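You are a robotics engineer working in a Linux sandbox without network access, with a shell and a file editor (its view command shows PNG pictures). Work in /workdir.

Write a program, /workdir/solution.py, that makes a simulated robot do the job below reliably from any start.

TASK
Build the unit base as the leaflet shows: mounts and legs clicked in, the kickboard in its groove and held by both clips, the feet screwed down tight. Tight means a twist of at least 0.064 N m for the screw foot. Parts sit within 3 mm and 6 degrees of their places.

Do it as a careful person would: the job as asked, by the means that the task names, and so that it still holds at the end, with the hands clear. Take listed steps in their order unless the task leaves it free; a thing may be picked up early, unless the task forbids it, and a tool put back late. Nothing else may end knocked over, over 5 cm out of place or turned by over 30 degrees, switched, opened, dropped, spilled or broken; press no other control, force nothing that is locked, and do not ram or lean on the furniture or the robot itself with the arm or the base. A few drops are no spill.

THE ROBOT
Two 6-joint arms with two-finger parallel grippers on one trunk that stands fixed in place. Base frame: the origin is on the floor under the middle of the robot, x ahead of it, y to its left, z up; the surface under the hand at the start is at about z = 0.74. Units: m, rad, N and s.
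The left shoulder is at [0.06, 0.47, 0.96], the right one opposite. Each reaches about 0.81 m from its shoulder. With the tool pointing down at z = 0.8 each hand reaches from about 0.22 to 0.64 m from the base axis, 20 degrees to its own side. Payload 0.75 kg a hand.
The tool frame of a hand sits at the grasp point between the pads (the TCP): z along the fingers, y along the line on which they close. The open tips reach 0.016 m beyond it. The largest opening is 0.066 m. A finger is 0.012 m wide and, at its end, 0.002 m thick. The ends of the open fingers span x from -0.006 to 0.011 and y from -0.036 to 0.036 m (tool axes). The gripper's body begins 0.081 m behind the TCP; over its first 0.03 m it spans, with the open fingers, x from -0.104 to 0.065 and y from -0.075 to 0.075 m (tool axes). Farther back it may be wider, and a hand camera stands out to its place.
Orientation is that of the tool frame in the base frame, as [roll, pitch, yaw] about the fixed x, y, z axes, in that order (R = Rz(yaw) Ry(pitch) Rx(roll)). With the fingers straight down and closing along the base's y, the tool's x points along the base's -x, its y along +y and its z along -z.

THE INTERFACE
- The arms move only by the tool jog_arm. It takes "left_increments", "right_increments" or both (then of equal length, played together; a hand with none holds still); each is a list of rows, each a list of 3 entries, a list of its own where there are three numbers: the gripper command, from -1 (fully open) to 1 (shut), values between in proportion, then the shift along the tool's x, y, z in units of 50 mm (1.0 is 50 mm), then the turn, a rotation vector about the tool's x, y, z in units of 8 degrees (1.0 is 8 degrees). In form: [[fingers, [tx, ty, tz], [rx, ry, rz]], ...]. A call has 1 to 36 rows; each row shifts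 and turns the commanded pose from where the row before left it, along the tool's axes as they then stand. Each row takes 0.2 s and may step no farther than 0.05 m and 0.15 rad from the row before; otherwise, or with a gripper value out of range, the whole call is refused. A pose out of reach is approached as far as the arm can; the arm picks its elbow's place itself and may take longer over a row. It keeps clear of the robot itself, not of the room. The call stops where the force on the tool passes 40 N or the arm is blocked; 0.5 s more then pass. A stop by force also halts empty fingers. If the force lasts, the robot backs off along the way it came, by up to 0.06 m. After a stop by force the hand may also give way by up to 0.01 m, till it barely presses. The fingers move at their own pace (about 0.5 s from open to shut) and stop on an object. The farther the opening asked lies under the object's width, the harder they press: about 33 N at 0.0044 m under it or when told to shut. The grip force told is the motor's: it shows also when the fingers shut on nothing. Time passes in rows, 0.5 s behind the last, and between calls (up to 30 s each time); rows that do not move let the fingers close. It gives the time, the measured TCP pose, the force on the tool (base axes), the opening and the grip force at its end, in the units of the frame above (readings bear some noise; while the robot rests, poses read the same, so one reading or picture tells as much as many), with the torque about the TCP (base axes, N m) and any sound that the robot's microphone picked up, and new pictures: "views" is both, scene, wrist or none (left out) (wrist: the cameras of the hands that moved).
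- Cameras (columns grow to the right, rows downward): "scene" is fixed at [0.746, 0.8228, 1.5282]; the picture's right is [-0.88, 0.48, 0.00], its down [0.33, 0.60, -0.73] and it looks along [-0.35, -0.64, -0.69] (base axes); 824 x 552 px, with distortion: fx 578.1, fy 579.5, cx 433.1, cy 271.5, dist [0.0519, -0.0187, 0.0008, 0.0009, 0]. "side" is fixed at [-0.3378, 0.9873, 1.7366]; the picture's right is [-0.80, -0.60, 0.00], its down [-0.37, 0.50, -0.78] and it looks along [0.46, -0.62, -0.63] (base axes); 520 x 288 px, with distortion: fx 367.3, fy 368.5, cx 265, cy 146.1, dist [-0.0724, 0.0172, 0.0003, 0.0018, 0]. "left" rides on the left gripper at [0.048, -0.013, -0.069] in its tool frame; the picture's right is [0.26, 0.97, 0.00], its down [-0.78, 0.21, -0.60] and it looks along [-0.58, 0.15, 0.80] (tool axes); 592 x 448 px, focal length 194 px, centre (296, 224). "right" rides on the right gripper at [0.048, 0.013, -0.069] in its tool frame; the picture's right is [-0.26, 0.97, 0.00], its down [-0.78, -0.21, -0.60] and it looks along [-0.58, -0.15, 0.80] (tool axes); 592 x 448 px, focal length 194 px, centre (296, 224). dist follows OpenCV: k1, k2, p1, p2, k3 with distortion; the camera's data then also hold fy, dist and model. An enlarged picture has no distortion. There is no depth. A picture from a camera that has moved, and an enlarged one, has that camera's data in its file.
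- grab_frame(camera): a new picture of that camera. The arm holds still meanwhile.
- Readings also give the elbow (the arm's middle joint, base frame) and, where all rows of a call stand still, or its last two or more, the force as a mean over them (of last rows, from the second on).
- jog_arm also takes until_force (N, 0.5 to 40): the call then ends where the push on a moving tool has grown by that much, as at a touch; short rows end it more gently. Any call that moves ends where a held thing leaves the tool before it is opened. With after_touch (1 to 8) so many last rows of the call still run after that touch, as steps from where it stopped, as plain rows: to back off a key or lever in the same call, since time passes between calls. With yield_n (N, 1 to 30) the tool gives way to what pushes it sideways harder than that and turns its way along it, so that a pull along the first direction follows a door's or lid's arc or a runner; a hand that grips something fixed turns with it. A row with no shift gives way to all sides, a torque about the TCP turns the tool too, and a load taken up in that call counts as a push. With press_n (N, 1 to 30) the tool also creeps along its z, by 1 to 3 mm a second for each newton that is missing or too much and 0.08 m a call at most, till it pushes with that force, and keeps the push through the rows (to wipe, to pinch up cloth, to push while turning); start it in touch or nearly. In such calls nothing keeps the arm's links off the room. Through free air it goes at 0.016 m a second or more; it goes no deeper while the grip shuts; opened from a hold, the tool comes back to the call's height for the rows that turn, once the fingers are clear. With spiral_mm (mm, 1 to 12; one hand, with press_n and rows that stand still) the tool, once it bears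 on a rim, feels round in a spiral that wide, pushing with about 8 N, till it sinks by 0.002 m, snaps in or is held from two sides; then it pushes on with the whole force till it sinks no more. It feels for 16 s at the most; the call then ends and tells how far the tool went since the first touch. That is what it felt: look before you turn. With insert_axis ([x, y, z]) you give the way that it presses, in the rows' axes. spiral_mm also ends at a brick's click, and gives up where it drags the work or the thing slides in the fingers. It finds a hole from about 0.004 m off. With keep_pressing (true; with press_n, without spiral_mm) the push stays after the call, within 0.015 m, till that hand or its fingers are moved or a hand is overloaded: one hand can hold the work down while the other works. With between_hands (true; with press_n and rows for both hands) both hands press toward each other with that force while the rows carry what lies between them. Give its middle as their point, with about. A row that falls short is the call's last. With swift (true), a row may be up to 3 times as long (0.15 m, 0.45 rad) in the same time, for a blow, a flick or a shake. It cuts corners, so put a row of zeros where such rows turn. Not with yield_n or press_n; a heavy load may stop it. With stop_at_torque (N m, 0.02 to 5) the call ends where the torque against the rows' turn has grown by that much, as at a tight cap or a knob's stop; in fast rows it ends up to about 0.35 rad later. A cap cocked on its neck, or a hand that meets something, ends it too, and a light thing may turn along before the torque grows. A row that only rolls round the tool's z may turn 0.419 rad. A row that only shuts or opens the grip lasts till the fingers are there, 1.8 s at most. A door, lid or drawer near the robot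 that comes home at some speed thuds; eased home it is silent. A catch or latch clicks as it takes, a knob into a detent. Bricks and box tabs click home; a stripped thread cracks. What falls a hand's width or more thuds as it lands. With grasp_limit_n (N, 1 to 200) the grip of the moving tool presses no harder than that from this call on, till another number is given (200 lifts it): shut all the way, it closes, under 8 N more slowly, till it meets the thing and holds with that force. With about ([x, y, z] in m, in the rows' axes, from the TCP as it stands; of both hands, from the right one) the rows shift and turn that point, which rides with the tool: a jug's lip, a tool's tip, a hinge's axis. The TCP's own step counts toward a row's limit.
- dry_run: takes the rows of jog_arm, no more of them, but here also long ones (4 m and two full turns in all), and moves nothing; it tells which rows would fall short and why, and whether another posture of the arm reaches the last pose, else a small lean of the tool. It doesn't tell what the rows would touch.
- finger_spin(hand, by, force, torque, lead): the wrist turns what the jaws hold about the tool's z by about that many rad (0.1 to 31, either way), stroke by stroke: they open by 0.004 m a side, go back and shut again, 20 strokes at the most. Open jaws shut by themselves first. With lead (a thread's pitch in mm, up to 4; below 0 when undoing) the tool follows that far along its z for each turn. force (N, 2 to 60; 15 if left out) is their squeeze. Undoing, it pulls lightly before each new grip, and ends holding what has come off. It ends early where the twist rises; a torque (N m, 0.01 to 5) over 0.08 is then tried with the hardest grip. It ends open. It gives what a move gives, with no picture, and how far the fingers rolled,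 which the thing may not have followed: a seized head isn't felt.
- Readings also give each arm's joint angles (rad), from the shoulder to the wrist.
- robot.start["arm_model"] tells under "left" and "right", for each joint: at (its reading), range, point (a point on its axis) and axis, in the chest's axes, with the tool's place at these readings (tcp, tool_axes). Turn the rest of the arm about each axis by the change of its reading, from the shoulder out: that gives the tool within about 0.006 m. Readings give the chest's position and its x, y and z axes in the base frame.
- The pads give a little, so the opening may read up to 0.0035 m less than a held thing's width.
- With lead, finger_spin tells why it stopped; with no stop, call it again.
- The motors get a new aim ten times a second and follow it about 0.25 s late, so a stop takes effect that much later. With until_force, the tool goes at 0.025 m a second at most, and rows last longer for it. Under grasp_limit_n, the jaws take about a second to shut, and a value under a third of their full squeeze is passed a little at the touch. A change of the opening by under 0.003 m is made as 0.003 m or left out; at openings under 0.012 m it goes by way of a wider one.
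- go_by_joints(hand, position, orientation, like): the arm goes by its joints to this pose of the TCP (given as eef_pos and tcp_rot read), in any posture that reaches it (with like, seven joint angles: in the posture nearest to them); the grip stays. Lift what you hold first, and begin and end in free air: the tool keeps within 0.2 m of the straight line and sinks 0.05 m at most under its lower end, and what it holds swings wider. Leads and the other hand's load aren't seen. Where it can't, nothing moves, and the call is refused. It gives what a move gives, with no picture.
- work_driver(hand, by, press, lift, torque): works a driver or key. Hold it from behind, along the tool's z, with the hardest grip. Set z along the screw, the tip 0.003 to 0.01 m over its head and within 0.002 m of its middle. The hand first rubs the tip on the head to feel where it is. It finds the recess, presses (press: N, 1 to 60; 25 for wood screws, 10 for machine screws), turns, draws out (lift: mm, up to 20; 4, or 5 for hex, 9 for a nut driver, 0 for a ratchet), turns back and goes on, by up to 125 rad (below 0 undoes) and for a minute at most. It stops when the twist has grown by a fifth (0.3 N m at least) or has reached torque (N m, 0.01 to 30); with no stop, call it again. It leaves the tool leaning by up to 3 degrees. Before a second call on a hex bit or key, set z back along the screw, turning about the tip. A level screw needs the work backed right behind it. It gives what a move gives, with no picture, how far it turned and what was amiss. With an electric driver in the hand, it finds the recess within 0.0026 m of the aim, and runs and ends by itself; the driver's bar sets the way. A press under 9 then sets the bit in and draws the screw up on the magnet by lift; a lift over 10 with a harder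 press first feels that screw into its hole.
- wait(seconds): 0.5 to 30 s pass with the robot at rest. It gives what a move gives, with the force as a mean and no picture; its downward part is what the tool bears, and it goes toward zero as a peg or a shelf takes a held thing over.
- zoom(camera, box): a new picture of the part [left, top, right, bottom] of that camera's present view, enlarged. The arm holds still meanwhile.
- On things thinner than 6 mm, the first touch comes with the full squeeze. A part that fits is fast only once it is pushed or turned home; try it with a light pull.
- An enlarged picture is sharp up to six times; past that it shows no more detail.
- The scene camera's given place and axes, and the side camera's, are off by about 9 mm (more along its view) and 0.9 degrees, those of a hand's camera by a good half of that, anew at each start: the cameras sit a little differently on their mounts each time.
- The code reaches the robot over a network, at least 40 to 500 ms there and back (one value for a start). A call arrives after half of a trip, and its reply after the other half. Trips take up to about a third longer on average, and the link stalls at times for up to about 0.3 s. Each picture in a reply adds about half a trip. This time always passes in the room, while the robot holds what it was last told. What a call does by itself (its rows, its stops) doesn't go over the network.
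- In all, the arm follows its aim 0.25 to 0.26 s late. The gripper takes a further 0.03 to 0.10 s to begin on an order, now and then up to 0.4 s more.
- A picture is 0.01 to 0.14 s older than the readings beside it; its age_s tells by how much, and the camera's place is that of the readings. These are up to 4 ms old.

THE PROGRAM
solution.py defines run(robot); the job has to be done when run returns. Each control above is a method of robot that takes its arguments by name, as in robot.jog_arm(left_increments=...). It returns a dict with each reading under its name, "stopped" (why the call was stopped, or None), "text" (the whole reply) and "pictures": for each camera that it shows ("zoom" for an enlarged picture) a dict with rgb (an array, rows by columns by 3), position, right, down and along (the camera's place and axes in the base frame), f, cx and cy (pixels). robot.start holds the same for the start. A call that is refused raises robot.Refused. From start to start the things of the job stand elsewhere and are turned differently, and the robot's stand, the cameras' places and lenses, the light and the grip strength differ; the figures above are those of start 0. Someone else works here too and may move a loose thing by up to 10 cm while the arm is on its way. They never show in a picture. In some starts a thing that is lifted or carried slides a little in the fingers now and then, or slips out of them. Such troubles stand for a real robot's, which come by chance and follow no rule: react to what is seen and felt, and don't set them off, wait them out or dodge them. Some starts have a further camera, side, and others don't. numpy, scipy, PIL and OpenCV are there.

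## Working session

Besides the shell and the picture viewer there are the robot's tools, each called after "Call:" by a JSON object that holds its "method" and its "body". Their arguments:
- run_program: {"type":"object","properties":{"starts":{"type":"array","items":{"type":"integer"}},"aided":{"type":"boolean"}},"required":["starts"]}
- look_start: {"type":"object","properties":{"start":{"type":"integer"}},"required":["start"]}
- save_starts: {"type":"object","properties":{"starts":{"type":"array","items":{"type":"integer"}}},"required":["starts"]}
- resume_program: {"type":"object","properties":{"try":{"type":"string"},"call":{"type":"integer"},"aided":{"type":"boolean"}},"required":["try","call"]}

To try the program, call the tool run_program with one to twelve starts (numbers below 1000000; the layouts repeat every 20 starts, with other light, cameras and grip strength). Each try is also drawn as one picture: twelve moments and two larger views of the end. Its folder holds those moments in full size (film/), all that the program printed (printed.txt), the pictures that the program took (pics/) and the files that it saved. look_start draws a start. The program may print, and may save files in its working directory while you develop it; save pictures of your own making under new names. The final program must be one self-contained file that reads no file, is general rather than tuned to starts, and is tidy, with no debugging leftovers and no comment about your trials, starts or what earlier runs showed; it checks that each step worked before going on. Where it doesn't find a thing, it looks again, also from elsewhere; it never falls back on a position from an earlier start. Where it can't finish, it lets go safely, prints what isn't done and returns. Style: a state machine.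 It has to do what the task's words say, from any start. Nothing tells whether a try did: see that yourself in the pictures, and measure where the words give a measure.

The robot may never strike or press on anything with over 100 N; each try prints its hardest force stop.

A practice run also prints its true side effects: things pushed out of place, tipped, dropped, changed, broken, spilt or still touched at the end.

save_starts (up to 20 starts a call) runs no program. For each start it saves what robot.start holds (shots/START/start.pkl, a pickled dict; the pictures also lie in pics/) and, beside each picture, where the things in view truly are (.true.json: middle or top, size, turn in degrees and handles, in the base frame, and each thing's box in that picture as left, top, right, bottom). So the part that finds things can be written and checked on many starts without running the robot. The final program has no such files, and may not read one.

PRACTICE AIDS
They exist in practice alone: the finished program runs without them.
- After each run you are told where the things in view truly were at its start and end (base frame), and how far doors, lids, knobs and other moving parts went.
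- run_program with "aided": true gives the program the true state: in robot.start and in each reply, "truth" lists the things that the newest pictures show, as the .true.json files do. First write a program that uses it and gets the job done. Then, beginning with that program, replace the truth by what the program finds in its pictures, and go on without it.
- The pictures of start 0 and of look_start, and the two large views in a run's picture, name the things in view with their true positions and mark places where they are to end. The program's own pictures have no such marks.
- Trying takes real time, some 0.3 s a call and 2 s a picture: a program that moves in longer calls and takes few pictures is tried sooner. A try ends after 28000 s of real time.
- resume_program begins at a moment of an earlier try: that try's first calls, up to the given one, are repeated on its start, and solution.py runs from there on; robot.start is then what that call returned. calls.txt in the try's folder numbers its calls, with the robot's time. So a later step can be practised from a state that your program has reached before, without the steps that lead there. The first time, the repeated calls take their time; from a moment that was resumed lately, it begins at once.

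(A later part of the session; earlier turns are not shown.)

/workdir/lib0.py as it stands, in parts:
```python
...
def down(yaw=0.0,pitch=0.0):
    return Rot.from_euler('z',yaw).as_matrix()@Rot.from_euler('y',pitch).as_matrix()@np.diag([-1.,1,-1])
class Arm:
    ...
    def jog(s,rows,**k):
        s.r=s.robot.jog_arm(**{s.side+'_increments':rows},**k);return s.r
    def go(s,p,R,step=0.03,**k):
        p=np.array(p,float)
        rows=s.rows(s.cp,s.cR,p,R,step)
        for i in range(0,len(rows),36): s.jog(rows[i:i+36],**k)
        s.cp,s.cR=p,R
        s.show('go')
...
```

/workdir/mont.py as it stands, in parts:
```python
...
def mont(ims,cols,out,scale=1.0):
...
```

View /workdir/v/a.jpg

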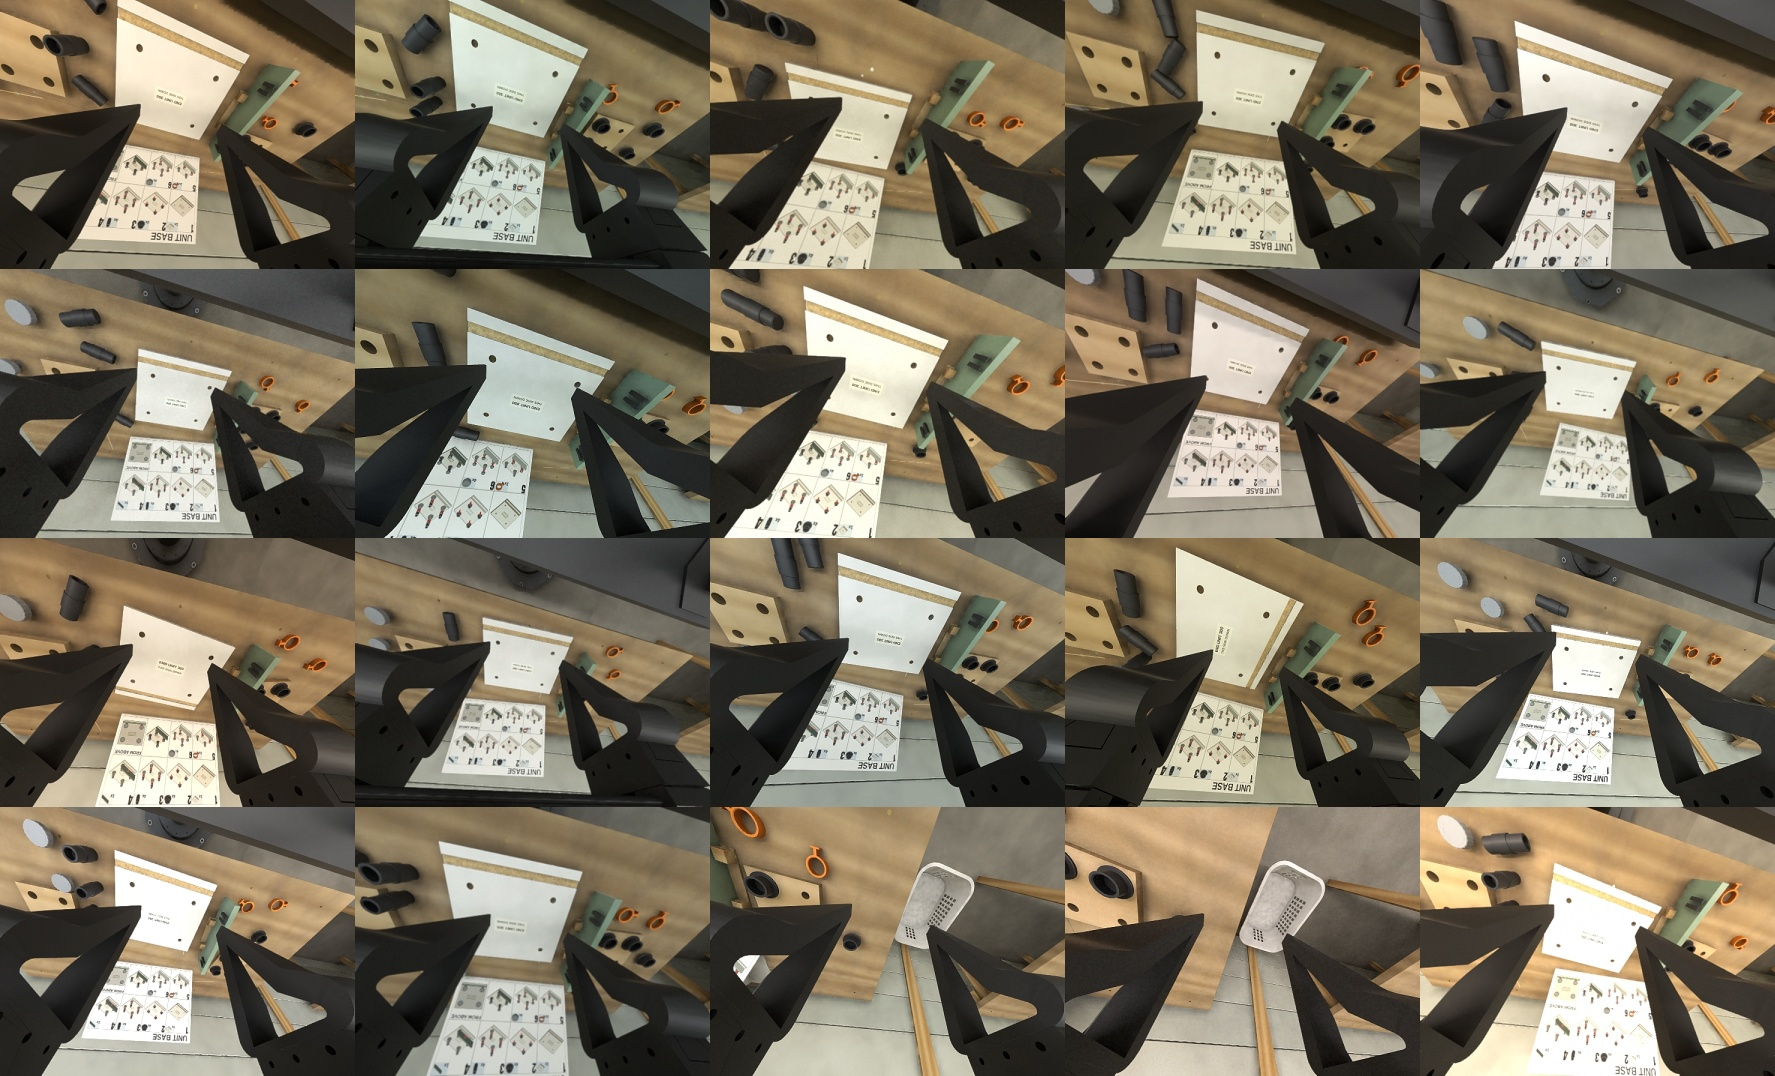

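Call:
{"method": "save_starts", "body": {"starts": [20,21,22,23,24,25,26,27,28,29,30,31,32,33,34,35,36,37,38,39]}}

```text
shots/20: start.pkl, pics/000_scene.true.json, pics/000_right.true.json, pics/000_left.true.json, pics/000_side.true.json
shots/21: start.pkl, pics/000_scene.true.json, pics/000_right.true.json, pics/000_left.true.json, pics/000_side.true.json
shots/22: start.pkl, pics/000_scene.true.json, pics/000_right.true.json, pics/000_left.true.json, pics/000_side.true.json
shots/23: start.pkl, pics/000_scene.true.json, pics/000_right.true.json, pics/000_left.true.json, pics/000_side.true.json
shots/24: start.pkl, pics/000_scene.true.json, pics/000_right.true.json, pics/000_left.true.json, pics/000_side.true.json
shots/25: start.pkl, pics/000_scene.true.json, pics/000_right.true.json, pics/000_left.true.json, pics/000_side.true.json
shots/26: start.pkl, pics/000_scene.true.json, pics/000_right.true.json, pics/000_left.true.json, pics/000_side.true.json
shots/27: start.pkl, pics/000_scene.true.json, pics/000_right.true.json, pics/000_left.true.json, pics/000_side.true.json
shots/28: start.pkl, pics/000_scene.true.json, pics/000_right.true.json, pics/000_left.true.json, pics/000_side.true.json
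shots/29: start.pkl, pics/000_scene.true.json, pics/000_right.true.json, pics/000_left.true.json, pics/000_side.true.json
shots/30: start.pkl, pics/000_scene.true.json, pics/000_right.true.json, pics/000_left.true.json, pics/000_side.true.json
shots/31: start.pkl, pics/000_scene.true.json, pics/000_right.true.json, pics/000_left.true.json, pics/000_side.true.json
shots/32: start.pkl, pics/000_scene.true.json, pics/000_right.true.json, pics/000_left.true.json, pics/000_side.true.json
shots/33: start.pkl, pics/000_scene.true.json, pics/000_right.true.json, pics/000_left.true.json, pics/000_side.true.json
shots/34: start.pkl, pics/000_scene.true.json, pics/000_right.true.json, pics/000_left.true.json, pics/000_side.true.json
shots/35: start.pkl, pics/000_scene.true.json, pics/000_right.true.json, pics/000_left.true.json, pics/000_side.true.json
shots/36: start.pkl, pics/000_scene.true.json, pics/000_right.true.json, pics/000_left.true.json, pics/000_side.true.json
shots/37: start.pkl, pics/000_scene.true.json, pics/000_right.true.json, pics/000_left.true.json, pics/000_side.true.json
shots/38: start.pkl, pics/000_scene.true.json, pics/000_right.true.json, pics/000_left.true.json, pics/000_side.true.json
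shots/39: start.pkl, pics/000_scene.true.json, pics/000_right.true.json, pics/000_left.true.json, pics/000_side.true.json
```

```bash
cd /workdir; cat > kin.py <<'E'
import numpy as np
from scipy.spatial.transform import Rotation as Rot
def rx(a):c,s=np.cos(a),np.sin(a);return np.array([[1,0,0],[0,c,-s],[0,s,c]])
def ry(a):c,s=np.cos(a),np.sin(a);return np.array([[c,0,s],[0,1,0],[-s,0,c]])
def rz(a):c,s=np.cos(a),np.sin(a);return np.array([[c,-s,0],[s,c,0],[0,0,1]])
UP=np.hypot(.3,.05955);BEND=np.arctan2(.05955,.3);FORE=.3;HAND=.1997
TOOL=np.array([[0,0,1.],[0,1,0],[-1,0,0]])
SG={'left':np.array([-1,1,1,-1,1,-1.]),'right':np.ones(6)}
SH={'left':np.array([.06,.47,.96]),'right':np.array([.06,-.47,.96])}
def q6(r,side): return np.delete(np.array(r[side+'_joint angles']),2)*SG[side]
def fk(q,side,jac=False):
    p=SH[side];R=rz(q[0]);P=[p,p];A=[np.array([0,0,1.]),R[:,1]]
    p=p+R@ry(q[1]+BEND)@[0,0,UP];P.append(p);A.append(R[:,1])
    R=R@ry(q[1]+q[2]-np.pi/2);p=p+R[:,0]*FORE;P+=[p,p,p];A.append(R[:,0])
    R=R@rx(q[3]);A.append(R[:,1]);R=R@ry(q[4]);A.append(R[:,0]);R=R@rx(q[5])
    p=p+R[:,0]*HAND;R=R@TOOL
    if jac: return p,R,np.vstack([np.cross(A,p-np.array(P)).T,np.array(A).T])
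    return p,R
def ik(p,R,side):
    w=p-R[:,2]*HAND-SH[side];q0=np.arctan2(w[1],w[0]);r=np.hypot(w[0],w[1]);d=np.linalg.norm(w)
    if d>UP+FORE-1e-4: return None
    a=np.arctan2(r,w[2])-np.arccos((UP**2+d*d-FORE**2)/(2*UP*d))
    pitch=np.arctan2(UP*np.cos(a)-w[2],r-UP*np.sin(a))
    M=(rz(q0)@ry(pitch)).T@R@TOOL.T
    q1=a-BEND
    return np.array([q0,q1,pitch+np.pi/2-q1,np.arctan2(M[1,0],-M[2,0]),np.arccos(np.clip(M[0,0],-1,1)),np.arctan2(M[0,1],M[0,2])])
if __name__=='__main__':
    import pickle;np.set_printoptions(precision=4,suppress=True)
    for s in range(0,20,3):
        st=pickle.load(open(f'shots/{s}/start.pkl','rb'))
        for h in SG:
            q=q6(st,h);p,R=fk(q,h);R1=Rot.from_euler('xyz',st[h+'_tcp_rot']).as_matrix()
            print((p-st[h+'_eef_pos'])*1000,Rot.from_matrix(R@R1.T).as_rotvec(),ik(np.array(st[h+'_eef_pos']),R1,h)-q)
E
python3 kin.py
cat > solution.py <<'E'
import sys; sys.path.insert(0,'/workdir')
from lib0 import *
from kin import *
def run(robot):
    log=[]
    rng=np.random.default_rng(1)
    fl=[t for t in robot.start['truth'] if t['name']=='unit floor'][0]
    B=np.array(fl['centre'])
    A={s:Arm(robot,s) for s in('left','right')}
    for a in A.values(): a.show=lambda t:None
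    def rec(a,tag,box=None):
        if box is None: p=robot.grab_frame(camera=a.side)['pictures'][a.side]
        else: p=robot.zoom(camera=a.side,box=box)['pictures']['zoom']
        log.append(dict(side=a.side,tag=tag,cp=a.cp,cR=a.cR,r={k:v for k,v in a.r.items() if k not in('pictures','text','truth')},pic=p))
    for side,sg in(('left',1),('right',-1)):
        a=A[side];o=A['right' if sg>0 else 'left']
        o.go([0.33,-sg*0.47,1.0],down())
        def aim(p,lean,roll):
            h=np.arctan2(p[1]-SH[side][1],p[0]-SH[side][0])
            return down(h,-lean)@rz(roll)
        p=np.array([B[0]-0.02,B[1]+sg*0.05,0.90])
        a.go(p,aim(p,0.35,0))
        for g in(-1,-0.3,0.4,1):
            a.grip=g;a.jog([[g,[0,0,0],[0,0,0]]]*3);rec(a,'fing');rec(a,'fingz',[196,130,396,281])
        a.grip=-1
        for roll in(-1.2,-0.6,0,0.6,1.2):
            a.go(p,aim(p,0.35,roll));a.jog([[-1,[0,0,0],[0,0,0]]]);rec(a,'roll')
        n=0
        while n<26:
            p=np.array([B[0]+rng.uniform(-.17,.08),B[1]+rng.uniform(-.13,.13),rng.uniform(.87,1.0)])
            R=aim(p,rng.uniform(-.4,.6),rng.uniform(-1.3,1.3))
            q=ik(p,R,side)
            if q is None or q[2]<0.35 or q[4]<0.4 or q[4]>2.1: continue
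            c=p+R@[.048,0,-.069];d=B-c;d/=np.linalg.norm(d)
            if d@(R@[-0.4,0,0.92])<0.85: continue
            a.go(p,R);a.jog([[-1,[0,0,0],[0,0,0]]]);rec(a,'pose');n+=1
    pickle.dump((fl,log),open('log.pkl','wb'))
E
```

```text
[0.0663 0.1236 0.3438] [-0.001   0.0012 -0.0003] [-0.001   0.0003  0.0007  0.0016 -0.0009 -0.0013]
[ 0.0382  0.2034 -0.2684] [-0.0007  0.0028  0.0005] [ 0.0003 -0.0023  0.0017 -0.0011 -0.002   0.0008]
[-0.5645 -0.398  -0.1334] [ 0.0016 -0.0003 -0.0013] [ 0.0018 -0.0017  0.0027 -0.0012 -0.0021  0.0001]
[0.0987 0.0979 0.2929] [ 0.0013 -0.001  -0.0007] [ 0.0002  0.0007  0.0001 -0.0006  0.0007 -0.0004]
[-0.2386  0.0173  0.3656] [-0.0014  0.0014  0.0007] [-0.0003  0.0014 -0.0012  0.0019  0.0006  0.0004]
[-0.3052 -0.4709  0.0356] [-0.0006  0.0021 -0.0004] [ 0.0013 -0.      0.0001  0.     -0.0023  0.001 ]
[ 0.0088 -0.0896  0.0582] [-0.0001  0.0005 -0.0003] [-0.0001 -0.0007  0.0015  0.0005 -0.0009 -0.0003]
[-0.0139 -0.4914 -0.4789] [-0.0006  0.0017 -0.001 ] [ 0.0013 -0.0003 -0.0013 -0.0007 -0.0001  0.0004]
[ 0.1989 -0.07   -0.1098] [ 0.0002  0.0014 -0.0016] [-0.0006 -0.0017  0.0024  0.001  -0.0017 -0.0021]
[ 0.0285  0.2547 -0.3058] [0.0006 0.001  0.0012] [ 0.     -0.001   0.0001 -0.001   0.0003  0.0013]
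[-0.2987 -0.0608 -0.6506] [ 0.0018  0.002  -0.0013] [ 0.0002 -0.0013 -0.0001  0.0009 -0.0011 -0.0008]
[ 0.0596 -0.2112 -0.2039] [ 0.0003  0.0004 -0.0005] [ 0.0008 -0.0001 -0.0006 -0.0004  0.0004  0.0004]
[-0.4861  0.318   0.1505] [-0.0003  0.0016  0.0016] [-0.0011  0.0003  0.0001 -0.0002 -0.0021  0.0005]
[-0.1841  0.1064  0.1165] [0.0002 0.001  0.0008] [-0.0002 -0.      0.0004 -0.0006 -0.0011  0.0008]
```

Call:
{"method": "run_program", "body": {"starts": [0,8,6], "aided": true}}

```text
start 0: the program ran to its end; ended at 204 s after 214 calls; force stops 0; side effects: none; picture: runs/005_start0/film.png
truly, at the start (base frame, m): unit floor middle [0.391, 0.105, 0.749], turned -90.0 degrees; kickboard middle [0.398, 0.316, 0.789], turned 178.0 degrees; kickboard clip middle [0.386, 0.453, 0.748], turned -15.0 degrees; kickboard clip middle [0.259, 0.396, 0.748], turned 172.0 degrees; leg mount middle [0.365, 0.593, 0.757], turned 29.0 degrees; unit leg middle [0.261, -0.11, 0.758], turned -125.0 degrees; screw foot middle [0.609, -0.205, 0.758], turned 141.0 degrees; leg mount middle [0.478, 0.414, 0.764], turned -92.0 degrees; unit leg middle [0.366, -0.128, 0.782], turned -105.0 degrees; screw foot middle [0.519, -0.376, 0.758], turned 63.0 degrees; leg mount middle [0.567, 0.496, 0.764], turned -92.0 degrees; unit leg middle [0.467, -0.109, 0.758], turned -126.0 degrees; screw foot middle [0.301, -0.334, 0.758], turned -62.0 degrees; leg mount middle [0.564, 0.41, 0.764], turned -92.0 degrees; unit leg middle [0.586, -0.113, 0.758], turned 15.0 degrees; screw foot middle [0.294, -0.255, 0.758], turned -175.0 degrees
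truly, at the end (base frame, m): unit floor middle [0.391, 0.105, 0.749], turned -90.0 degrees; kickboard middle [0.398, 0.316, 0.789], turned 178.0 degrees; kickboard clip middle [0.386, 0.453, 0.748], turned -15.0 degrees; kickboard clip middle [0.259, 0.396, 0.748], turned 172.0 degrees; leg mount middle [0.365, 0.593, 0.757], turned 29.0 degrees; unit leg middle [0.261, -0.11, 0.758], turned -125.0 degrees; screw foot middle [0.609, -0.205, 0.758], turned 141.0 degrees; leg mount middle [0.478, 0.414, 0.764], turned -92.0 degrees; unit leg middle [0.366, -0.128, 0.782], turned -105.0 degrees; screw foot middle [0.519, -0.376, 0.758], turned 63.0 degrees; leg mount middle [0.567, 0.496, 0.764], turned -92.0 degrees; unit leg middle [0.467, -0.109, 0.758], turned -126.0 degrees; screw foot middle [0.301, -0.334, 0.758], turned -62.0 degrees; leg mount middle [0.564, 0.41, 0.764], turned -92.0 degrees; unit leg middle [0.586, -0.113, 0.758], turned 15.0 degrees; screw foot middle [0.294, -0.255, 0.758], turned -175.0 degrees

start 8: the program ran to its end; ended at 214 s after 214 calls; force stops 0; side effects: none; picture: runs/005_start8/film.png
truly, at the start (base frame, m): unit floor middle [0.361, 0.108, 0.749], turned -92.0 degrees; kickboard middle [0.383, 0.327, 0.789], turned -179.0 degrees; kickboard clip middle [0.243, 0.519, 0.748], turned 71.0 degrees; kickboard clip middle [0.237, 0.389, 0.748], turned 112.0 degrees; leg mount middle [0.407, 0.503, 0.764], turned -90.0 degrees; unit leg middle [0.289, -0.085, 0.758], turned 176.0 degrees; screw foot middle [0.449, -0.402, 0.758], turned 124.0 degrees; leg mount middle [0.407, 0.417, 0.764], turned -90.0 degrees; unit leg middle [0.284, -0.162, 0.758], turned -6.0 degrees; screw foot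 middle [0.263, -0.241, 0.758], turned -105.0 degrees; leg mount middle [0.658, 0.573, 0.757], turned 167.0 degrees; unit leg middle [0.388, -0.122, 0.758], turned -68.0 degrees; screw foot middle [0.607, -0.213, 0.758], turned -179.0 degrees; leg mount middle [0.604, 0.444, 0.757], turned -129.0 degrees; unit leg middle [0.598, -0.125, 0.758], turned 179.0 degrees; screw foot middle [0.272, -0.336, 0.758], turned -134.0 degrees
truly, at the end (base frame, m): unit floor middle [0.361, 0.108, 0.749], turned -92.0 degrees; kickboard middle [0.383, 0.327, 0.789], turned -179.0 degrees; kickboard clip middle [0.243, 0.519, 0.748], turned 71.0 degrees; kickboard clip middle [0.237, 0.389, 0.748], turned 112.0 degrees; leg mount middle [0.407, 0.503, 0.764], turned -90.0 degrees; unit leg middle [0.289, -0.085, 0.758], turned 176.0 degrees; screw foot middle [0.449, -0.402, 0.758], turned 124.0 degrees; leg mount middle [0.407, 0.417, 0.764], turned -90.0 degrees; unit leg middle [0.284, -0.162, 0.758], turned -6.0 degrees; screw foot middle [0.263, -0.241, 0.758], turned -105.0 degrees; leg mount middle [0.658, 0.573, 0.757], turned 167.0 degrees; unit leg middle [0.388, -0.122, 0.758], turned -68.0 degrees; screw foot middle [0.607, -0.213, 0.758], turned -179.0 degrees; leg mount middle [0.604, 0.444, 0.757], turned -129.0 degrees; unit leg middle [0.598, -0.125, 0.758], turned 179.0 degrees; screw foot middle [0.272, -0.336, 0.758], turned -134.0 degrees

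start 6: the program ran to its end; ended at 257 s after 214 calls; force stops 0; side effects: none; picture: runs/005_start6/film.png
truly, at the start (base frame, m): unit floor middle [0.4, 0.016, 0.749], turned -91.0 degrees; kickboard middle [0.413, 0.223, 0.789], turned 177.0 degrees; kickboard clip middle [0.301, 0.475, 0.748], turned -61.0 degrees; kickboard clip middle [0.294, 0.34, 0.748], turned 1.0 degrees; leg mount middle [0.392, 0.413, 0.764], turned -89.0 degrees; unit leg middle [0.212, -0.17, 0.782], turned -98.0 degrees; screw foot middle [0.238, -0.337, 0.758], turned -152.0 degrees; leg mount middle [0.392, 0.327, 0.764], turned -89.0 degrees; unit leg middle [0.345, -0.199, 0.758], turned 11.0 degrees; screw foot middle [0.383, -0.53, 0.758], turned -52.0 degrees; leg mount middle [0.482, 0.548, 0.757], turned -60.0 degrees; unit leg middle [0.488, -0.211, 0.758], turned 167.0 degrees; screw foot middle [0.46, -0.312, 0.762], turned -91.0 degrees; leg mount middle [0.59, 0.314, 0.757], turned 62.0 degrees; unit leg middle [0.586, -0.145, 0.758], turned -96.0 degrees; screw foot middle [0.628, -0.409, 0.758], turned 35.0 degrees
truly, at the end (base frame, m): unit floor middle [0.4, 0.016, 0.749], turned -91.0 degrees; kickboard middle [0.413, 0.223, 0.789], turned 177.0 degrees; kickboard clip middle [0.301, 0.475, 0.748], turned -61.0 degrees; kickboard clip middle [0.294, 0.34, 0.748], turned 1.0 degrees; leg mount middle [0.392, 0.413, 0.764], turned -89.0 degrees; unit leg middle [0.212, -0.17, 0.782], turned -98.0 degrees; screw foot middle [0.238, -0.337, 0.758], turned -152.0 degrees; leg mount middle [0.392, 0.327, 0.764], turned -89.0 degrees; unit leg middle [0.345, -0.199, 0.758], turned 11.0 degrees; screw foot middle [0.383, -0.53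, 0.758], turned -52.0 degrees; leg mount middle [0.482, 0.548, 0.757], turned -60.0 degrees; unit leg middle [0.488, -0.211, 0.758], turned 167.0 degrees; screw foot middle [0.46, -0.312, 0.762], turned -91.0 degrees; leg mount middle [0.59, 0.314, 0.757], turned 62.0 degrees; unit leg middle [0.586, -0.145, 0.758], turned -96.0 degrees; screw foot middle [0.628, -0.409, 0.758], turned 35.0 degrees
```

```bash
cd /workdir; cat > t1.py <<'E'
import pickle,numpy as np,cv2,mont
from kin import *
np.set_printoptions(precision=3,suppress=True,linewidth=170)
ims=[]
for s in (0,8,6):
    fl,log=pickle.load(open(f'runs/005_start{s}/log.pkl','rb'))
    for side in ('left','right'):
        E=[];T=[];D=[];Q=[];prev=None
        for l in log:
            if l['side']!=side or l['tag'] not in('pose','roll'):continue
            r=l['r'];p=np.array(r[side+'_eef_pos']);R=Rot.from_euler('xyz',r[side+'_tcp_rot']).as_matrix()
            q=q6(r,side);qc=ik(l['cp'],l['cR'],side)
            J=fk(q,side,True)[2];tau=J.T@np.r_[r[side+'_ft_force'],r[side+'_wrist_torque']]
            if prev is not None:E.append(qc-q);T.append(tau);D.append(qc-prev);Q.append(q)
            prev=qc
        E,T,D,Q=map(np.array,(E,T,D,Q))
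        print(s,side)
        for j in range(6):
            k=np.polyfit(E[:,j],T[:,j],1);m=abs(D[:,j])>0.06
            print('  j',j,'k',k.round(2),'res %.3f'%np.std(T[:,j]-np.polyval(k,E[:,j])),'err+ %.1f±%.1f err- %.1f±%.1f'%(1e3*np.median(E[m&(D[:,j]>0),j]),1e3*np.std(E[m&(D[:,j]>0),j]),1e3*np.median(E[m&(D[:,j]<0),j]),1e3*np.std(E[m&(D[:,j]<0),j])))
        if side=='left': ims+=[l['pic']['rgb'][:,:,::-1] for l in log if l['side']==side and l['tag'].startswith('fing')][:4 if s else 8][::1]
mont.mont([ims[i] for i in (0,1,6,7,8,9)],3,'v/a.jpg',1)
print([l['r']['left_width'] for l in log if l['tag']=='fing'][:4])
E
python3 t1.py
```

```text
0 left
  j 0 k [-37.39  -0.05] res 0.299 err+ 3.0±2.7 err- -3.1±4.1
  j 1 k [21.21  0.52] res 0.468 err+ 6.5±3.8 err- -8.0±6.4
  j 2 k [-197.02   -0.09] res 1.497 err+ 4.7±4.1 err- -8.2±6.0
  j 3 k [-8.15 -0.01] res 0.139 err+ nan±nan err- nan±nan
  j 4 k [-93.14  -0.07] res 1.338 err+ -2.4±4.3 err- -3.7±3.7
  j 5 k [-5.21 -0.03] res 0.057 err+ -1.0±5.4 err- -8.1±3.9
0 right
  j 0 k [-37.9    0.06] res 0.300 err+ 6.9±1.0 err- -3.8±2.3
  j 1 k [4.64 0.35] res 0.757 err+ -10.7±23.6 err- -29.9±6.1
  j 2 k [-1.23  0.14] res 2.206 err+ 20.2±9.3 err- 13.8±43.8
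  j 3 k [ 0.71 -0.01] res 0.140 err+ nan±nan err- nan±nan
  j 4 k [-23.33  -0.27] res 1.686 err+ -16.5±21.5 err- -14.8±6.5
  j 5 k [-8.61 -0.01] res 0.048 err+ 4.7±3.9 err- -8.8±3.6
8 left
  j 0 k [-41.76  -0.07] res 0.210 err+ 2.0±3.2 err- -3.2±2.3
  j 1 k [9.56 0.32] res 0.481 err+ 7.4±8.4 err- -9.9±6.7
  j 2 k [-39.84   0.21] res 1.881 err+ 6.2±5.1 err- -3.0±15.5
  j 3 k [ 0.6  -0.02] res 0.108 err+ nan±nan err- nan±nan
  j 4 k [-81.41  -0.06] res 1.259 err+ -2.8±8.4 err- -4.9±4.8
  j 5 k [-3.38 -0.01] res 0.046 err+ 3.7±6.6 err- -7.7±5.4
8 right
  j 0 k [-7.23 -0.01] res 0.295 err+ 4.3±4.1 err- -4.5±2.1
  j 1 k [8.69 0.47] res 0.750 err+ -9.8±14.7 err- -28.1±5.7
  j 2 k [-11.07   0.32] res 2.072 err+ 12.8±6.9 err- 8.1±25.4
  j 3 k [ 1.64 -0.04] res 0.112 err+ nan±nan err- nan±nan
  j 4 k [-54.55  -0.45] res 1.512 err+ -10.7±6.7 err- -9.4±13.4
  j 5 k [-6.42 -0.03] res 0.063 err+ 3.7±5.4 err- -8.5±6.9
6 left
  j 0 k [-48.8    0.06] res 0.338 err+ 4.6±3.6 err- -2.6±3.3
  j 1 k [13.22  0.19] res 0.434 err+ 11.3±4.8 err- -7.1±5.2
  j 2 k [-229.9   -1.3] res 1.199 err+ -2.6±2.6 err- -10.5±6.3
  j 3 k [ 3.4  -0.02] res 0.112 err+ nan±nan err- nan±nan
  j 4 k [-96.78   0.1 ] res 1.254 err+ 1.1±3.8 err- -0.3±2.9
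  j 5 k [-5.34 -0.02] res 0.051 err+ 3.5±4.9 err- -9.6±5.7
6 right
  j 0 k [-14.51   0.05] res 0.238 err+ 2.7±2.7 err- -5.9±2.5
  j 1 k [19.44  0.61] res 0.539 err+ 0.3±4.7 err- -17.9±5.7
  j 2 k [-130.74    0.53] res 1.624 err+ 6.6±4.9 err- -4.7±9.4
  j 3 k [-3.22  0.05] res 0.076 err+ nan±nan err- nan±nan
  j 4 k [7.03 0.38] res 1.372 err+ -4.0±3.9 err- -7.9±2.2
  j 5 k [-5.44 -0.04] res 0.057 err+ 0.9±4.3 err- -8.7±6.9
[0.066, 0.0429, 0.02, 0.0]
numpy/_core/fromnumeric.py:3860: RuntimeWarning: Mean of empty slice.
  return _methods._mean(a, axis=axis, dtype=dtype,
numpy/_core/_methods.py:144: RuntimeWarning: invalid value encountered in scalar divide
  ret = ret.dtype.type(ret / rcount)
numpy/_core/_methods.py:222: RuntimeWarning: Degrees of freedom <= 0 for slice
  ret = _var(a, axis=axis, dtype=dtype, out=out, ddof=ddof,
numpy/_core/_methods.py:180: RuntimeWarning: invalid value encountered in divide
  arrmean = um.true_divide(arrmean, div, out=arrmean,
numpy/_core/_methods.py:214: RuntimeWarning: invalid value encountered in scalar divide
  ret = ret.dtype.type(ret / rcount)
```

View /workdir/v/a.jpg

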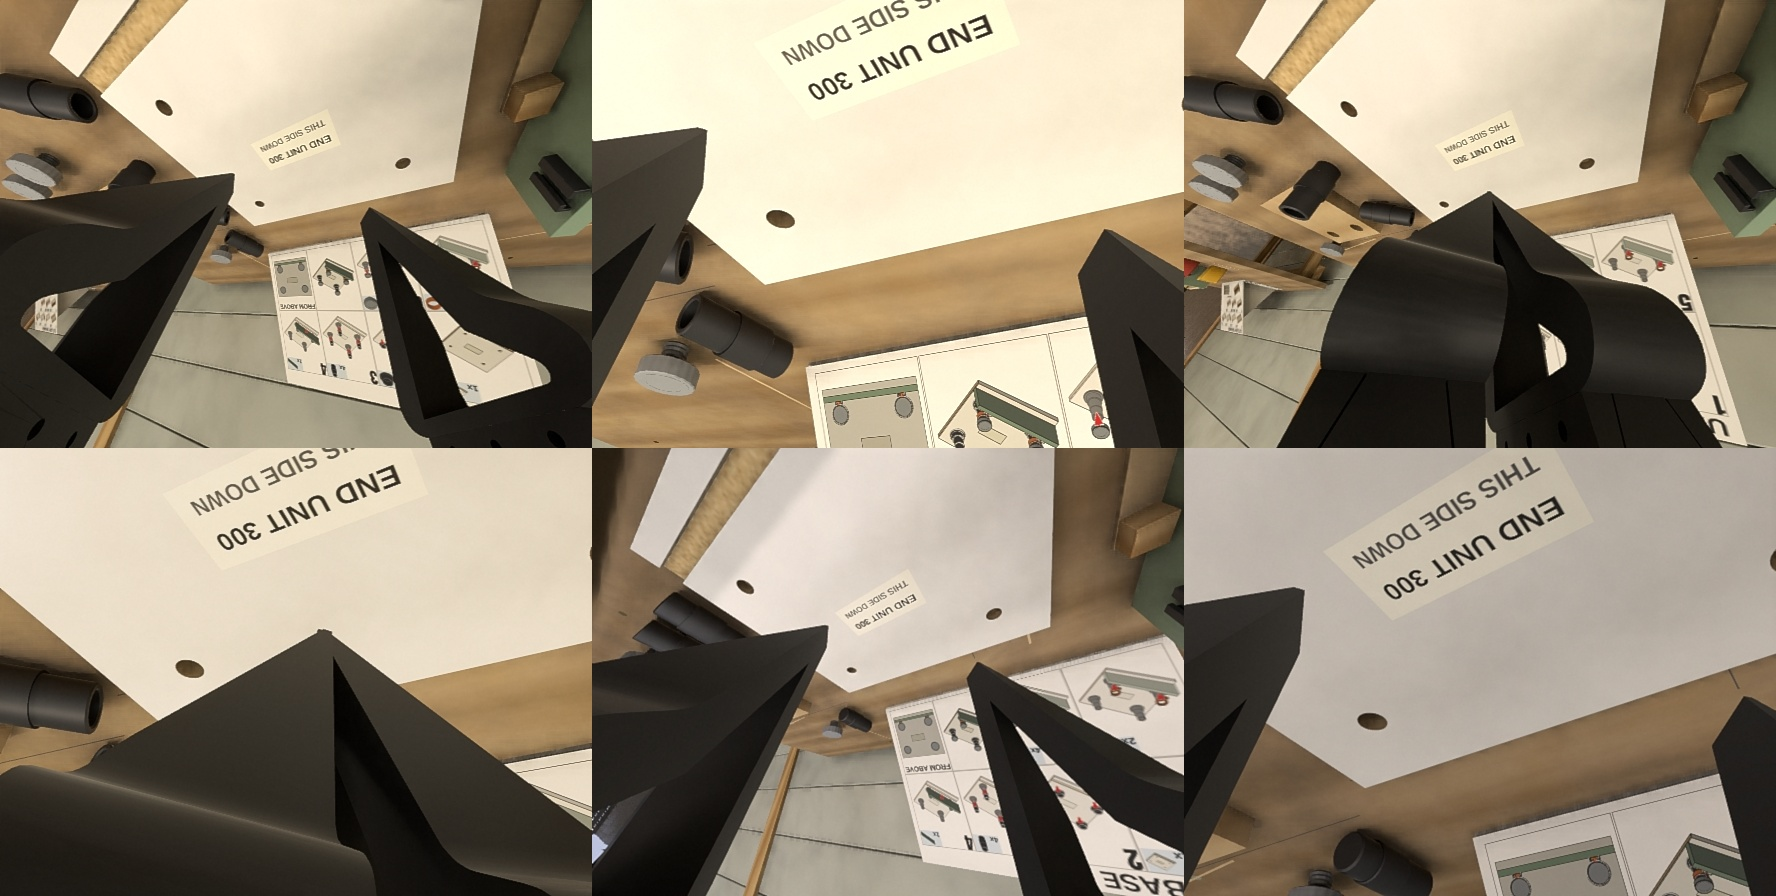

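```bash
cd /workdir; cat > t2.py <<'E'
import pickle,numpy as np,cv2,mont
from kin import *
np.set_printoptions(precision=4,suppress=True,linewidth=170)
st=pickle.load(open('shots/3/start.pkl','rb'));p=st['pictures']['left']
im=p['rgb'];b=im[:,:,2].astype(np.float32)
c=np.array([[218,16.5],[433,71],[378,228.5],[222,206]],float)
# refine edges
def line(a,bb,t0=.12,t1=.88):
    d=(bb-a)/np.linalg.norm(bb-a);n=np.array([d[1],-d[0]]);P=[]
    for t in np.linspace(t0,t1,60):
        s=np.arange(-4,4.01,.1);q=a+(bb-a)*t+s[:,None]*n
        v=cv2.remap(b,q[:,0].astype(np.float32)[None],q[:,1].astype(np.float32)[None],cv2.INTER_CUBIC)[0]
        g=-np.gradient(v);k=g.argmax()
        if v[:10].mean()>150:P.append(q[k])
    l=cv2.fitLine(np.array(P,np.float32),cv2.DIST_HUBER,0,.01,.01)[:,0];return np.cross([l[2],l[3],1],[l[2]+l[0],l[3]+l[1],1])
Ls=[line(c[i],c[(i+1)%4]) for i in range(4)]
C=np.array([np.cross(Ls[i-1],Ls[i]) for i in range(4)]);C=C[:,:2]/C[:,2:];print(C)
O=np.array([[.15,-.14,0],[-.15,-.14,0],[-.15,.14,0],[.15,.14,0]])
for off in(0,.5):
    K=np.array([[p['f'],0,p['cx']-off],[0,p['f'],p['cy']-off],[0,0,1]])
    ok,rv,tv=cv2.solvePnP(O,C,K,None);print(cv2.projectPoints(O,rv,tv,K,None)[0][:,0]-C)
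H=cv2.getPerspectiveTransform(C.astype(np.float32),(O[:,:2]*[3000,-3000]+[480,450]).astype(np.float32))
w=cv2.warpPerspective(im,H,(960,900),flags=cv2.INTER_CUBIC);cv2.imwrite('v/a.jpg',w[:,:,::-1])
n,lab,stt,cen=cv2.connectedComponentsWithStats((w[:,:,2]<120).astype(np.uint8))
for s_,c_ in zip(stt,cen):
    if 500<s_[4]<4000:print((c_-[480,450])/[3,-3],2*np.sqrt(s_[4]/np.pi)/3)
col=w[:,300:660,2].mean(1);g=np.gradient(col);print([( (450-i)/3,round(g[i])) for i in range(1,899) if abs(g[i])>4 and abs(g[i])>=abs(g[i-1]) and abs(g[i])>abs(g[i+1])])
E
python3 t2.py
```

```text
Traceback (most recent call last):
  File "/workdir/t2.py", line 16, in <module>
    Ls=[line(c[i],c[(i+1)%4]) for i in range(4)]
        ~~~~^^^^^^^^^^^^^^^^^
  File "/workdir/t2.py", line 15, in line
    l=cv2.fitLine(np.array(P,np.float32),cv2.DIST_HUBER,0,.01,.01)[:,0];return np.cross([l[2],l[3],1],[l[2]+l[0],l[3]+l[1],1])
      ~~~~~~~~~~~^^^^^^^^^^^^^^^^^^^^^^^^^^^^^^^^^^^^^^^^^^^^^^^^^
cv2.error: OpenCV(4.12.0) /io/opencv/modules/imgproc/src/linefit.cpp:618: error: (-215:Assertion failed) npoints2 >= 0 || npoints3 >= 0 in function 'fitLine'
```

View /workdir/v/a.jpg

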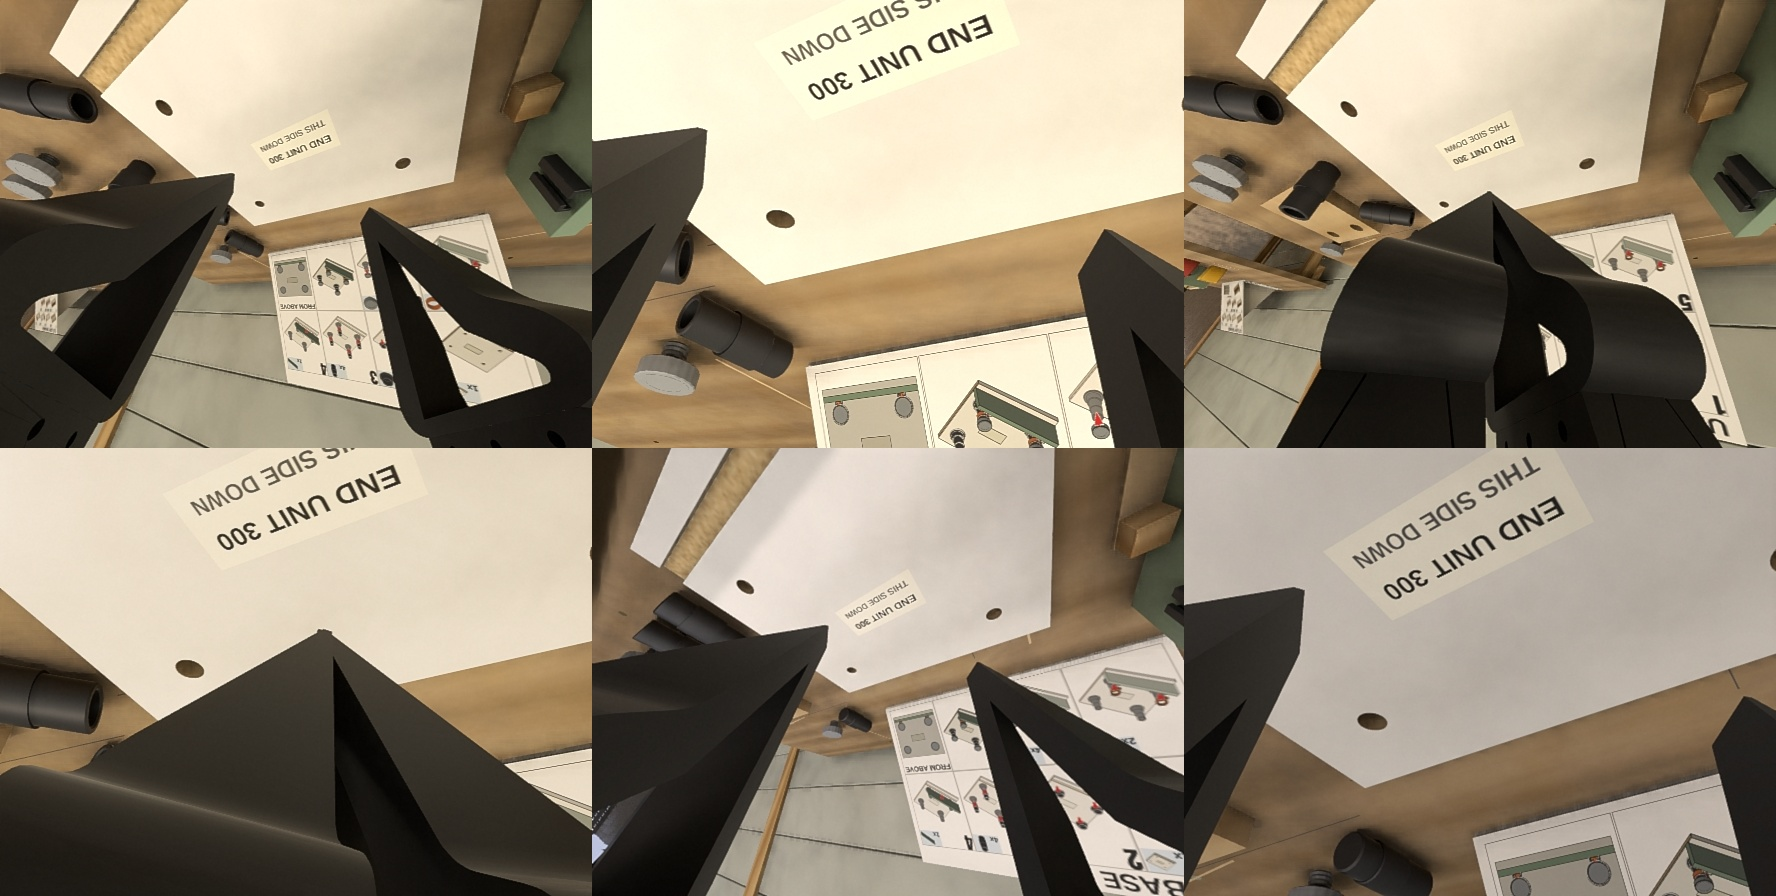

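```bash
cd /workdir; sed -i 's/if v\[:10\].mean()>150/if v[:10].mean()>100/' t2.py; python3 t2.py
```

```text
[[217.9756  15.7391]
 [432.0306  71.2352]
 [364.7412 229.8969]
 [221.57   206.7579]]
[[ 0.8567  0.0801]
 [ 0.3019 -1.1432]
 [-2.1993  0.2173]
 [ 0.2659  1.2799]]
[[ 0.9099  0.1468]
 [ 0.3668 -1.1814]
 [-2.2321  0.1239]
 [ 0.1213  1.3135]]
[-93.8903  91.5677] 14.213397708898198
[101.0637  91.241 ] 14.002817212590296
[-98.6215 -66.0406] 14.337274878597597
[100.2384 -66.1109] 14.4796447366544
[(140.0, 10), (34.666666666666664, -6), (26.666666666666668, 6), (16.333333333333332, -5), (10.0, 4), (-102.33333333333333, -18), (-120.0, 22), (-140.0, -26)]
```

```bash
cd /workdir; cat > vis.py <<'E'
import numpy as np, cv2
from scipy.spatial.transform import Rotation as Rot
from kin import *
def T_(R=np.eye(3),p=(0,0,0)):
    T=np.eye(4);T[:3,:3]=R;T[:3,3]=p;return T
def inv(T): return T_(T[:3,:3].T,-T[:3,:3].T@T[:3,3])
def ap(T,P): return np.asarray(P)@T[:3,:3].T+T[:3,3]
def exp6(x): return T_(Rot.from_rotvec(x[3:6]).as_matrix(),x[:3])
def log6(T): return np.r_[T[:3,3],Rot.from_matrix(T[:3,:3]).as_rotvec()]
def unit(v): v=np.asarray(v,float);return v/np.maximum(np.linalg.norm(v,axis=-1,keepdims=True),1e-12)
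def campose(p): return T_(Rot.from_matrix(np.c_[p['right'],p['down'],p['along']]).as_matrix(),p['position'])
class View:
    def __init__(s,p):
        s.rgb=p['rgb'].astype(np.float32);s.f=p['f'];s.c=np.array([p['cx'],p['cy']])-.5;s.h,s.w=s.rgb.shape[:2]
    def project(s,P): return s.c+s.f*P[...,:2]/np.maximum(P[...,2:],1e-3)
    def ray(s,u): u=(np.asarray(u,float)-s.c)/s.f;return np.concatenate([u,np.ones_like(u[...,:1])],-1)
    def inside(s,u,m=2): return (u[...,0]>m)&(u[...,0]<s.w-1-m)&(u[...,1]>m)&(u[...,1]<s.h-1-m)
def sample(img,u):
    u=u.astype(np.float32);return cv2.remap(img,u[...,0],u[...,1],cv2.INTER_LINEAR,borderMode=cv2.BORDER_REPLICATE)
def seg(a,b,step):
    a,b=np.array(a,float),np.array(b,float);n=max(2,int(np.linalg.norm(b-a)/step))
    return a+(b-a)*((np.arange(n)+.5)/n)[:,None],np.tile(unit(b-a),(n,1))
def circ(c,r,n,sense=1):
    t=np.arange(n)*2*np.pi/n
    return np.array(c)+r*np.c_[np.cos(t),np.sin(t),0*t],sense*np.c_[-np.sin(t),np.cos(t),0*t]
def cat(parts): return [np.concatenate(x) for x in zip(*parts)]
def board_model(g=(.1,.091,-.066,.007,-.103,-.12),step=.004):
    hx,hy1,hy0,r,g1,g0=g;parts=[]
    for y0,y1 in((g1,.14),(-.14,g0)):
        c=[(-.15,y0,0),(.15,y0,0),(.15,y1,0),(-.15,y1,0)]
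        parts+=[seg(c[i],c[(i+1)%4],step) for i in range(4)]
    parts+=[circ((x,y,0),r,16,-1) for x in(-hx,hx) for y in(hy0,hy1)]
    ids=np.concatenate([np.full(len(p[0]),i) for i,p in enumerate(parts)])
    return *cat(parts),ids
def search(v,img,u,n,reach,ok=None):
    s=np.arange(-reach-2,reach+2.01,.5);q=u[:,None]+s[None,:,None]*n[:,None]
    prof=sample(img,q)
    g=cv2.GaussianBlur(prof[:,:-2]-prof[:,2:],(7,1),1.2)
    if ok is not None: g=g*ok(sample(v.rgb,q))[:,1:-1]
    s=s[1:-1];sc=g*np.exp(-.5*(s/(reach+1))**2)
    pk=np.zeros_like(g,bool);pk[:,1:-1]=(g[:,1:-1]>=g[:,:-2])&(g[:,1:-1]>g[:,2:])
    k=np.clip(np.where(pk,sc,-1).argmax(1),1,len(s)-2);i=np.arange(len(u))
    a,b,c=g[i,k-1],g[i,k],g[i,k+1]
    d=s[k]+.25*(a-c)/np.minimum(a-2*b+c,-1e-6)
    return d,np.where(pk[i,k],b,0),sample(v.rgb,(u+(d[:,None]-2.5)*n)[None])[0],sample(v.rgb,(u+(d[:,None]+2.5)*n)[None])[0]
def fit_board(v,T,reaches=(24,16,10,6,4,3,2,2),model=None,ret=False):
    P,D,ids=model or board_model();img=v.rgb[:,:,2].copy();bias=0.
    for reach in reaches:
        Q=ap(T,P);u=v.project(Q);t=unit(v.project(ap(T,P+1e-4*D))-u);n=np.c_[-t[:,1],t[:,0]]
        m=(Q[:,2]>.02)&v.inside(u)
        if m.sum()<20:return T,0
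        d,g,ci,co=search(v,img,u[m],n[m],reach)
        white=np.percentile(ci[:,2],85)
        good=(g>.04*white)&(ci[:,2]>.65*white)&(co[:,2]<.8*ci[:,2])&((co[:,0]>.25*white)|(ids[m]>=8))
        tgt=(u[m]+d[:,None]*n[m])[good];nn=n[m][good];PP=P[m][good]
        if good.sum()<20:return T,0
        for it in range(4):
            r0=((tgt-v.project(ap(T,PP)))*nn).sum(1)
            J=np.stack([((v.project(ap(T@exp6(e),PP))-v.project(ap(T,PP)))*nn).sum(1)/1e-5 for e in np.eye(6)*1e-5]+[np.ones(len(PP))],1)
            r=r0-bias;w=1/(1+(r/(reach/5))**2)**(1 if it<2 else 2)
            H=J.T@(J*w[:,None])+np.diag([1e4]*3+[1e3]*3+[3 if reach<4 else 1e5])
            x=np.linalg.solve(H,J.T@(w*r));T=T@exp6(x);bias+=x[6]
    if ret: return T,(abs(r)<.6).sum(),dict(P=PP,tgt=tgt,n=nn,r=r,ids=ids[m][good],bias=bias,H=H,idx=np.flatnonzero(m)[good])
    return T,(abs(r)<.6).sum()
E
cat > t3.py <<'E'
import pickle,mont
from vis import *
np.set_printoptions(precision=3,suppress=True,linewidth=170)
out={};ims=[]
for s in (0,8,6):
    fl,log=pickle.load(open(f'runs/005_start{s}/log.pkl','rb'))
    B=T_(rz(np.radians(fl['yaw'])),np.array(fl['centre'])+[0,0,.009])
    for side in('left','right'):
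        res=[]
        for l in log:
            if l['side']!=side or l['tag'] not in('pose','roll'):continue
            v=View(l['pic']);C=campose(l['pic']);best=None
            for dx,dy in [(0,0),(.06,0),(-.06,0),(0,.06),(0,-.06)]:
                o=fit_board(v,exp6([0,0,0,dx,dy,0])@inv(C)@B,ret=True)
                if o[1] and (best is None or o[1]>best[1]):best=o
            T,n,i=best
            res.append(dict(T=T,n=n,i=i,C=C,l={k:l[k] for k in l if k!='pic'},B=B,v=(v.f,v.c)))
        out[s,side]=res
        print(s,side,'n',[int(r['n']) for r in res][:12],'rms %.2f bias %.2f'%(np.median([np.median(abs(r['i']['r'])) for r in res]),np.median([r['i']['bias'] for r in res])))
        E=np.array([log6(inv(r['C'])@B@inv(r['T'])) for r in res]);print('  mean',np.median(E,0)*([1e3]*3+[57.3]*3),'sd',E.std(0)*([1e3]*3+[57.3]*3))
pickle.dump(out,open('fits.pkl','wb'))
A=[r for k in out for r in out[k]]
for k in range(12):
    rr=np.concatenate([r['i']['r'][r['i']['ids']==k] for r in A]);print(k,len(rr),np.percentile(rr,[25,50,75]))
E
time python3 t3.py
```

```text
0 left n [263, 181, 249, 280, 262, 296, 180, 410, 313, 351, 421, 189] rms 0.11 bias -0.12
  mean [-8.109 -0.608  0.72  -0.741  2.198 -3.116] sd [1.575 2.169 1.472 0.399 0.573 0.334]
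0 right n [328, 246, 305, 229, 210, 335, 378, 356, 388, 367, 459, 304] rms 0.09 bias -0.01
  mean [-6.586  2.431 -4.645  0.928  3.235 -2.053] sd [2.09  3.224 1.412 0.791 0.865 0.554]
8 left n [225, 175, 249, 264, 276, 266, 172, 413, 341, 366, 426, 181] rms 0.10 bias -0.10
  mean [-3.005 -5.536 14.093  1.793  1.812  1.921] sd [2.467 2.439 3.002 2.215 1.434 1.347]
8 right n [345, 274, 323, 268, 257, 348, 386, 384, 399, 385, 460, 419] rms 0.09 bias -0.07
  mean [-5.683 -5.408 -8.893 -1.409  1.614  2.99 ] sd [1.955 3.493 1.396 2.32  1.424 0.827]
6 left n [226, 169, 252, 249, 277, 268, 176, 417, 172, 439, 377, 322] rms 0.13 bias -0.16
  mean [ 1.913  2.768  9.272  0.77   0.539 -3.385] sd [1.632 2.648 1.19  1.138 0.971 0.441]
6 right n [297, 248, 273, 175, 220, 367, 271, 334, 381, 400, 259, 326] rms 0.12 bias -0.16
  mean [-0.672 -0.089  2.093 -0.039 -0.394  2.374] sd [1.358 2.62  1.216 0.895 0.725 0.37 ]
0 9432 [-0.018  0.069  0.168]
1 7221 [-0.078  0.009  0.099]
2 11567 [-0.027  0.039  0.104]
3 7863 [-0.082  0.014  0.111]
4 7981 [-0.293 -0.159 -0.058]
5 417 [-0.034  0.085  0.265]
6 8804 [-0.104 -0.034  0.028]
7 477 [0.079 0.233 0.445]
8 2217 [-0.662  0.063  0.674]
9 2419 [-0.324 -0.012  0.413]
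10 2045 [-0.924  0.013  0.711]
11 2541 [-0.417 -0.065  0.323]
real	0m14.299s
user	0m14.379s
sys	0m0.104s
```

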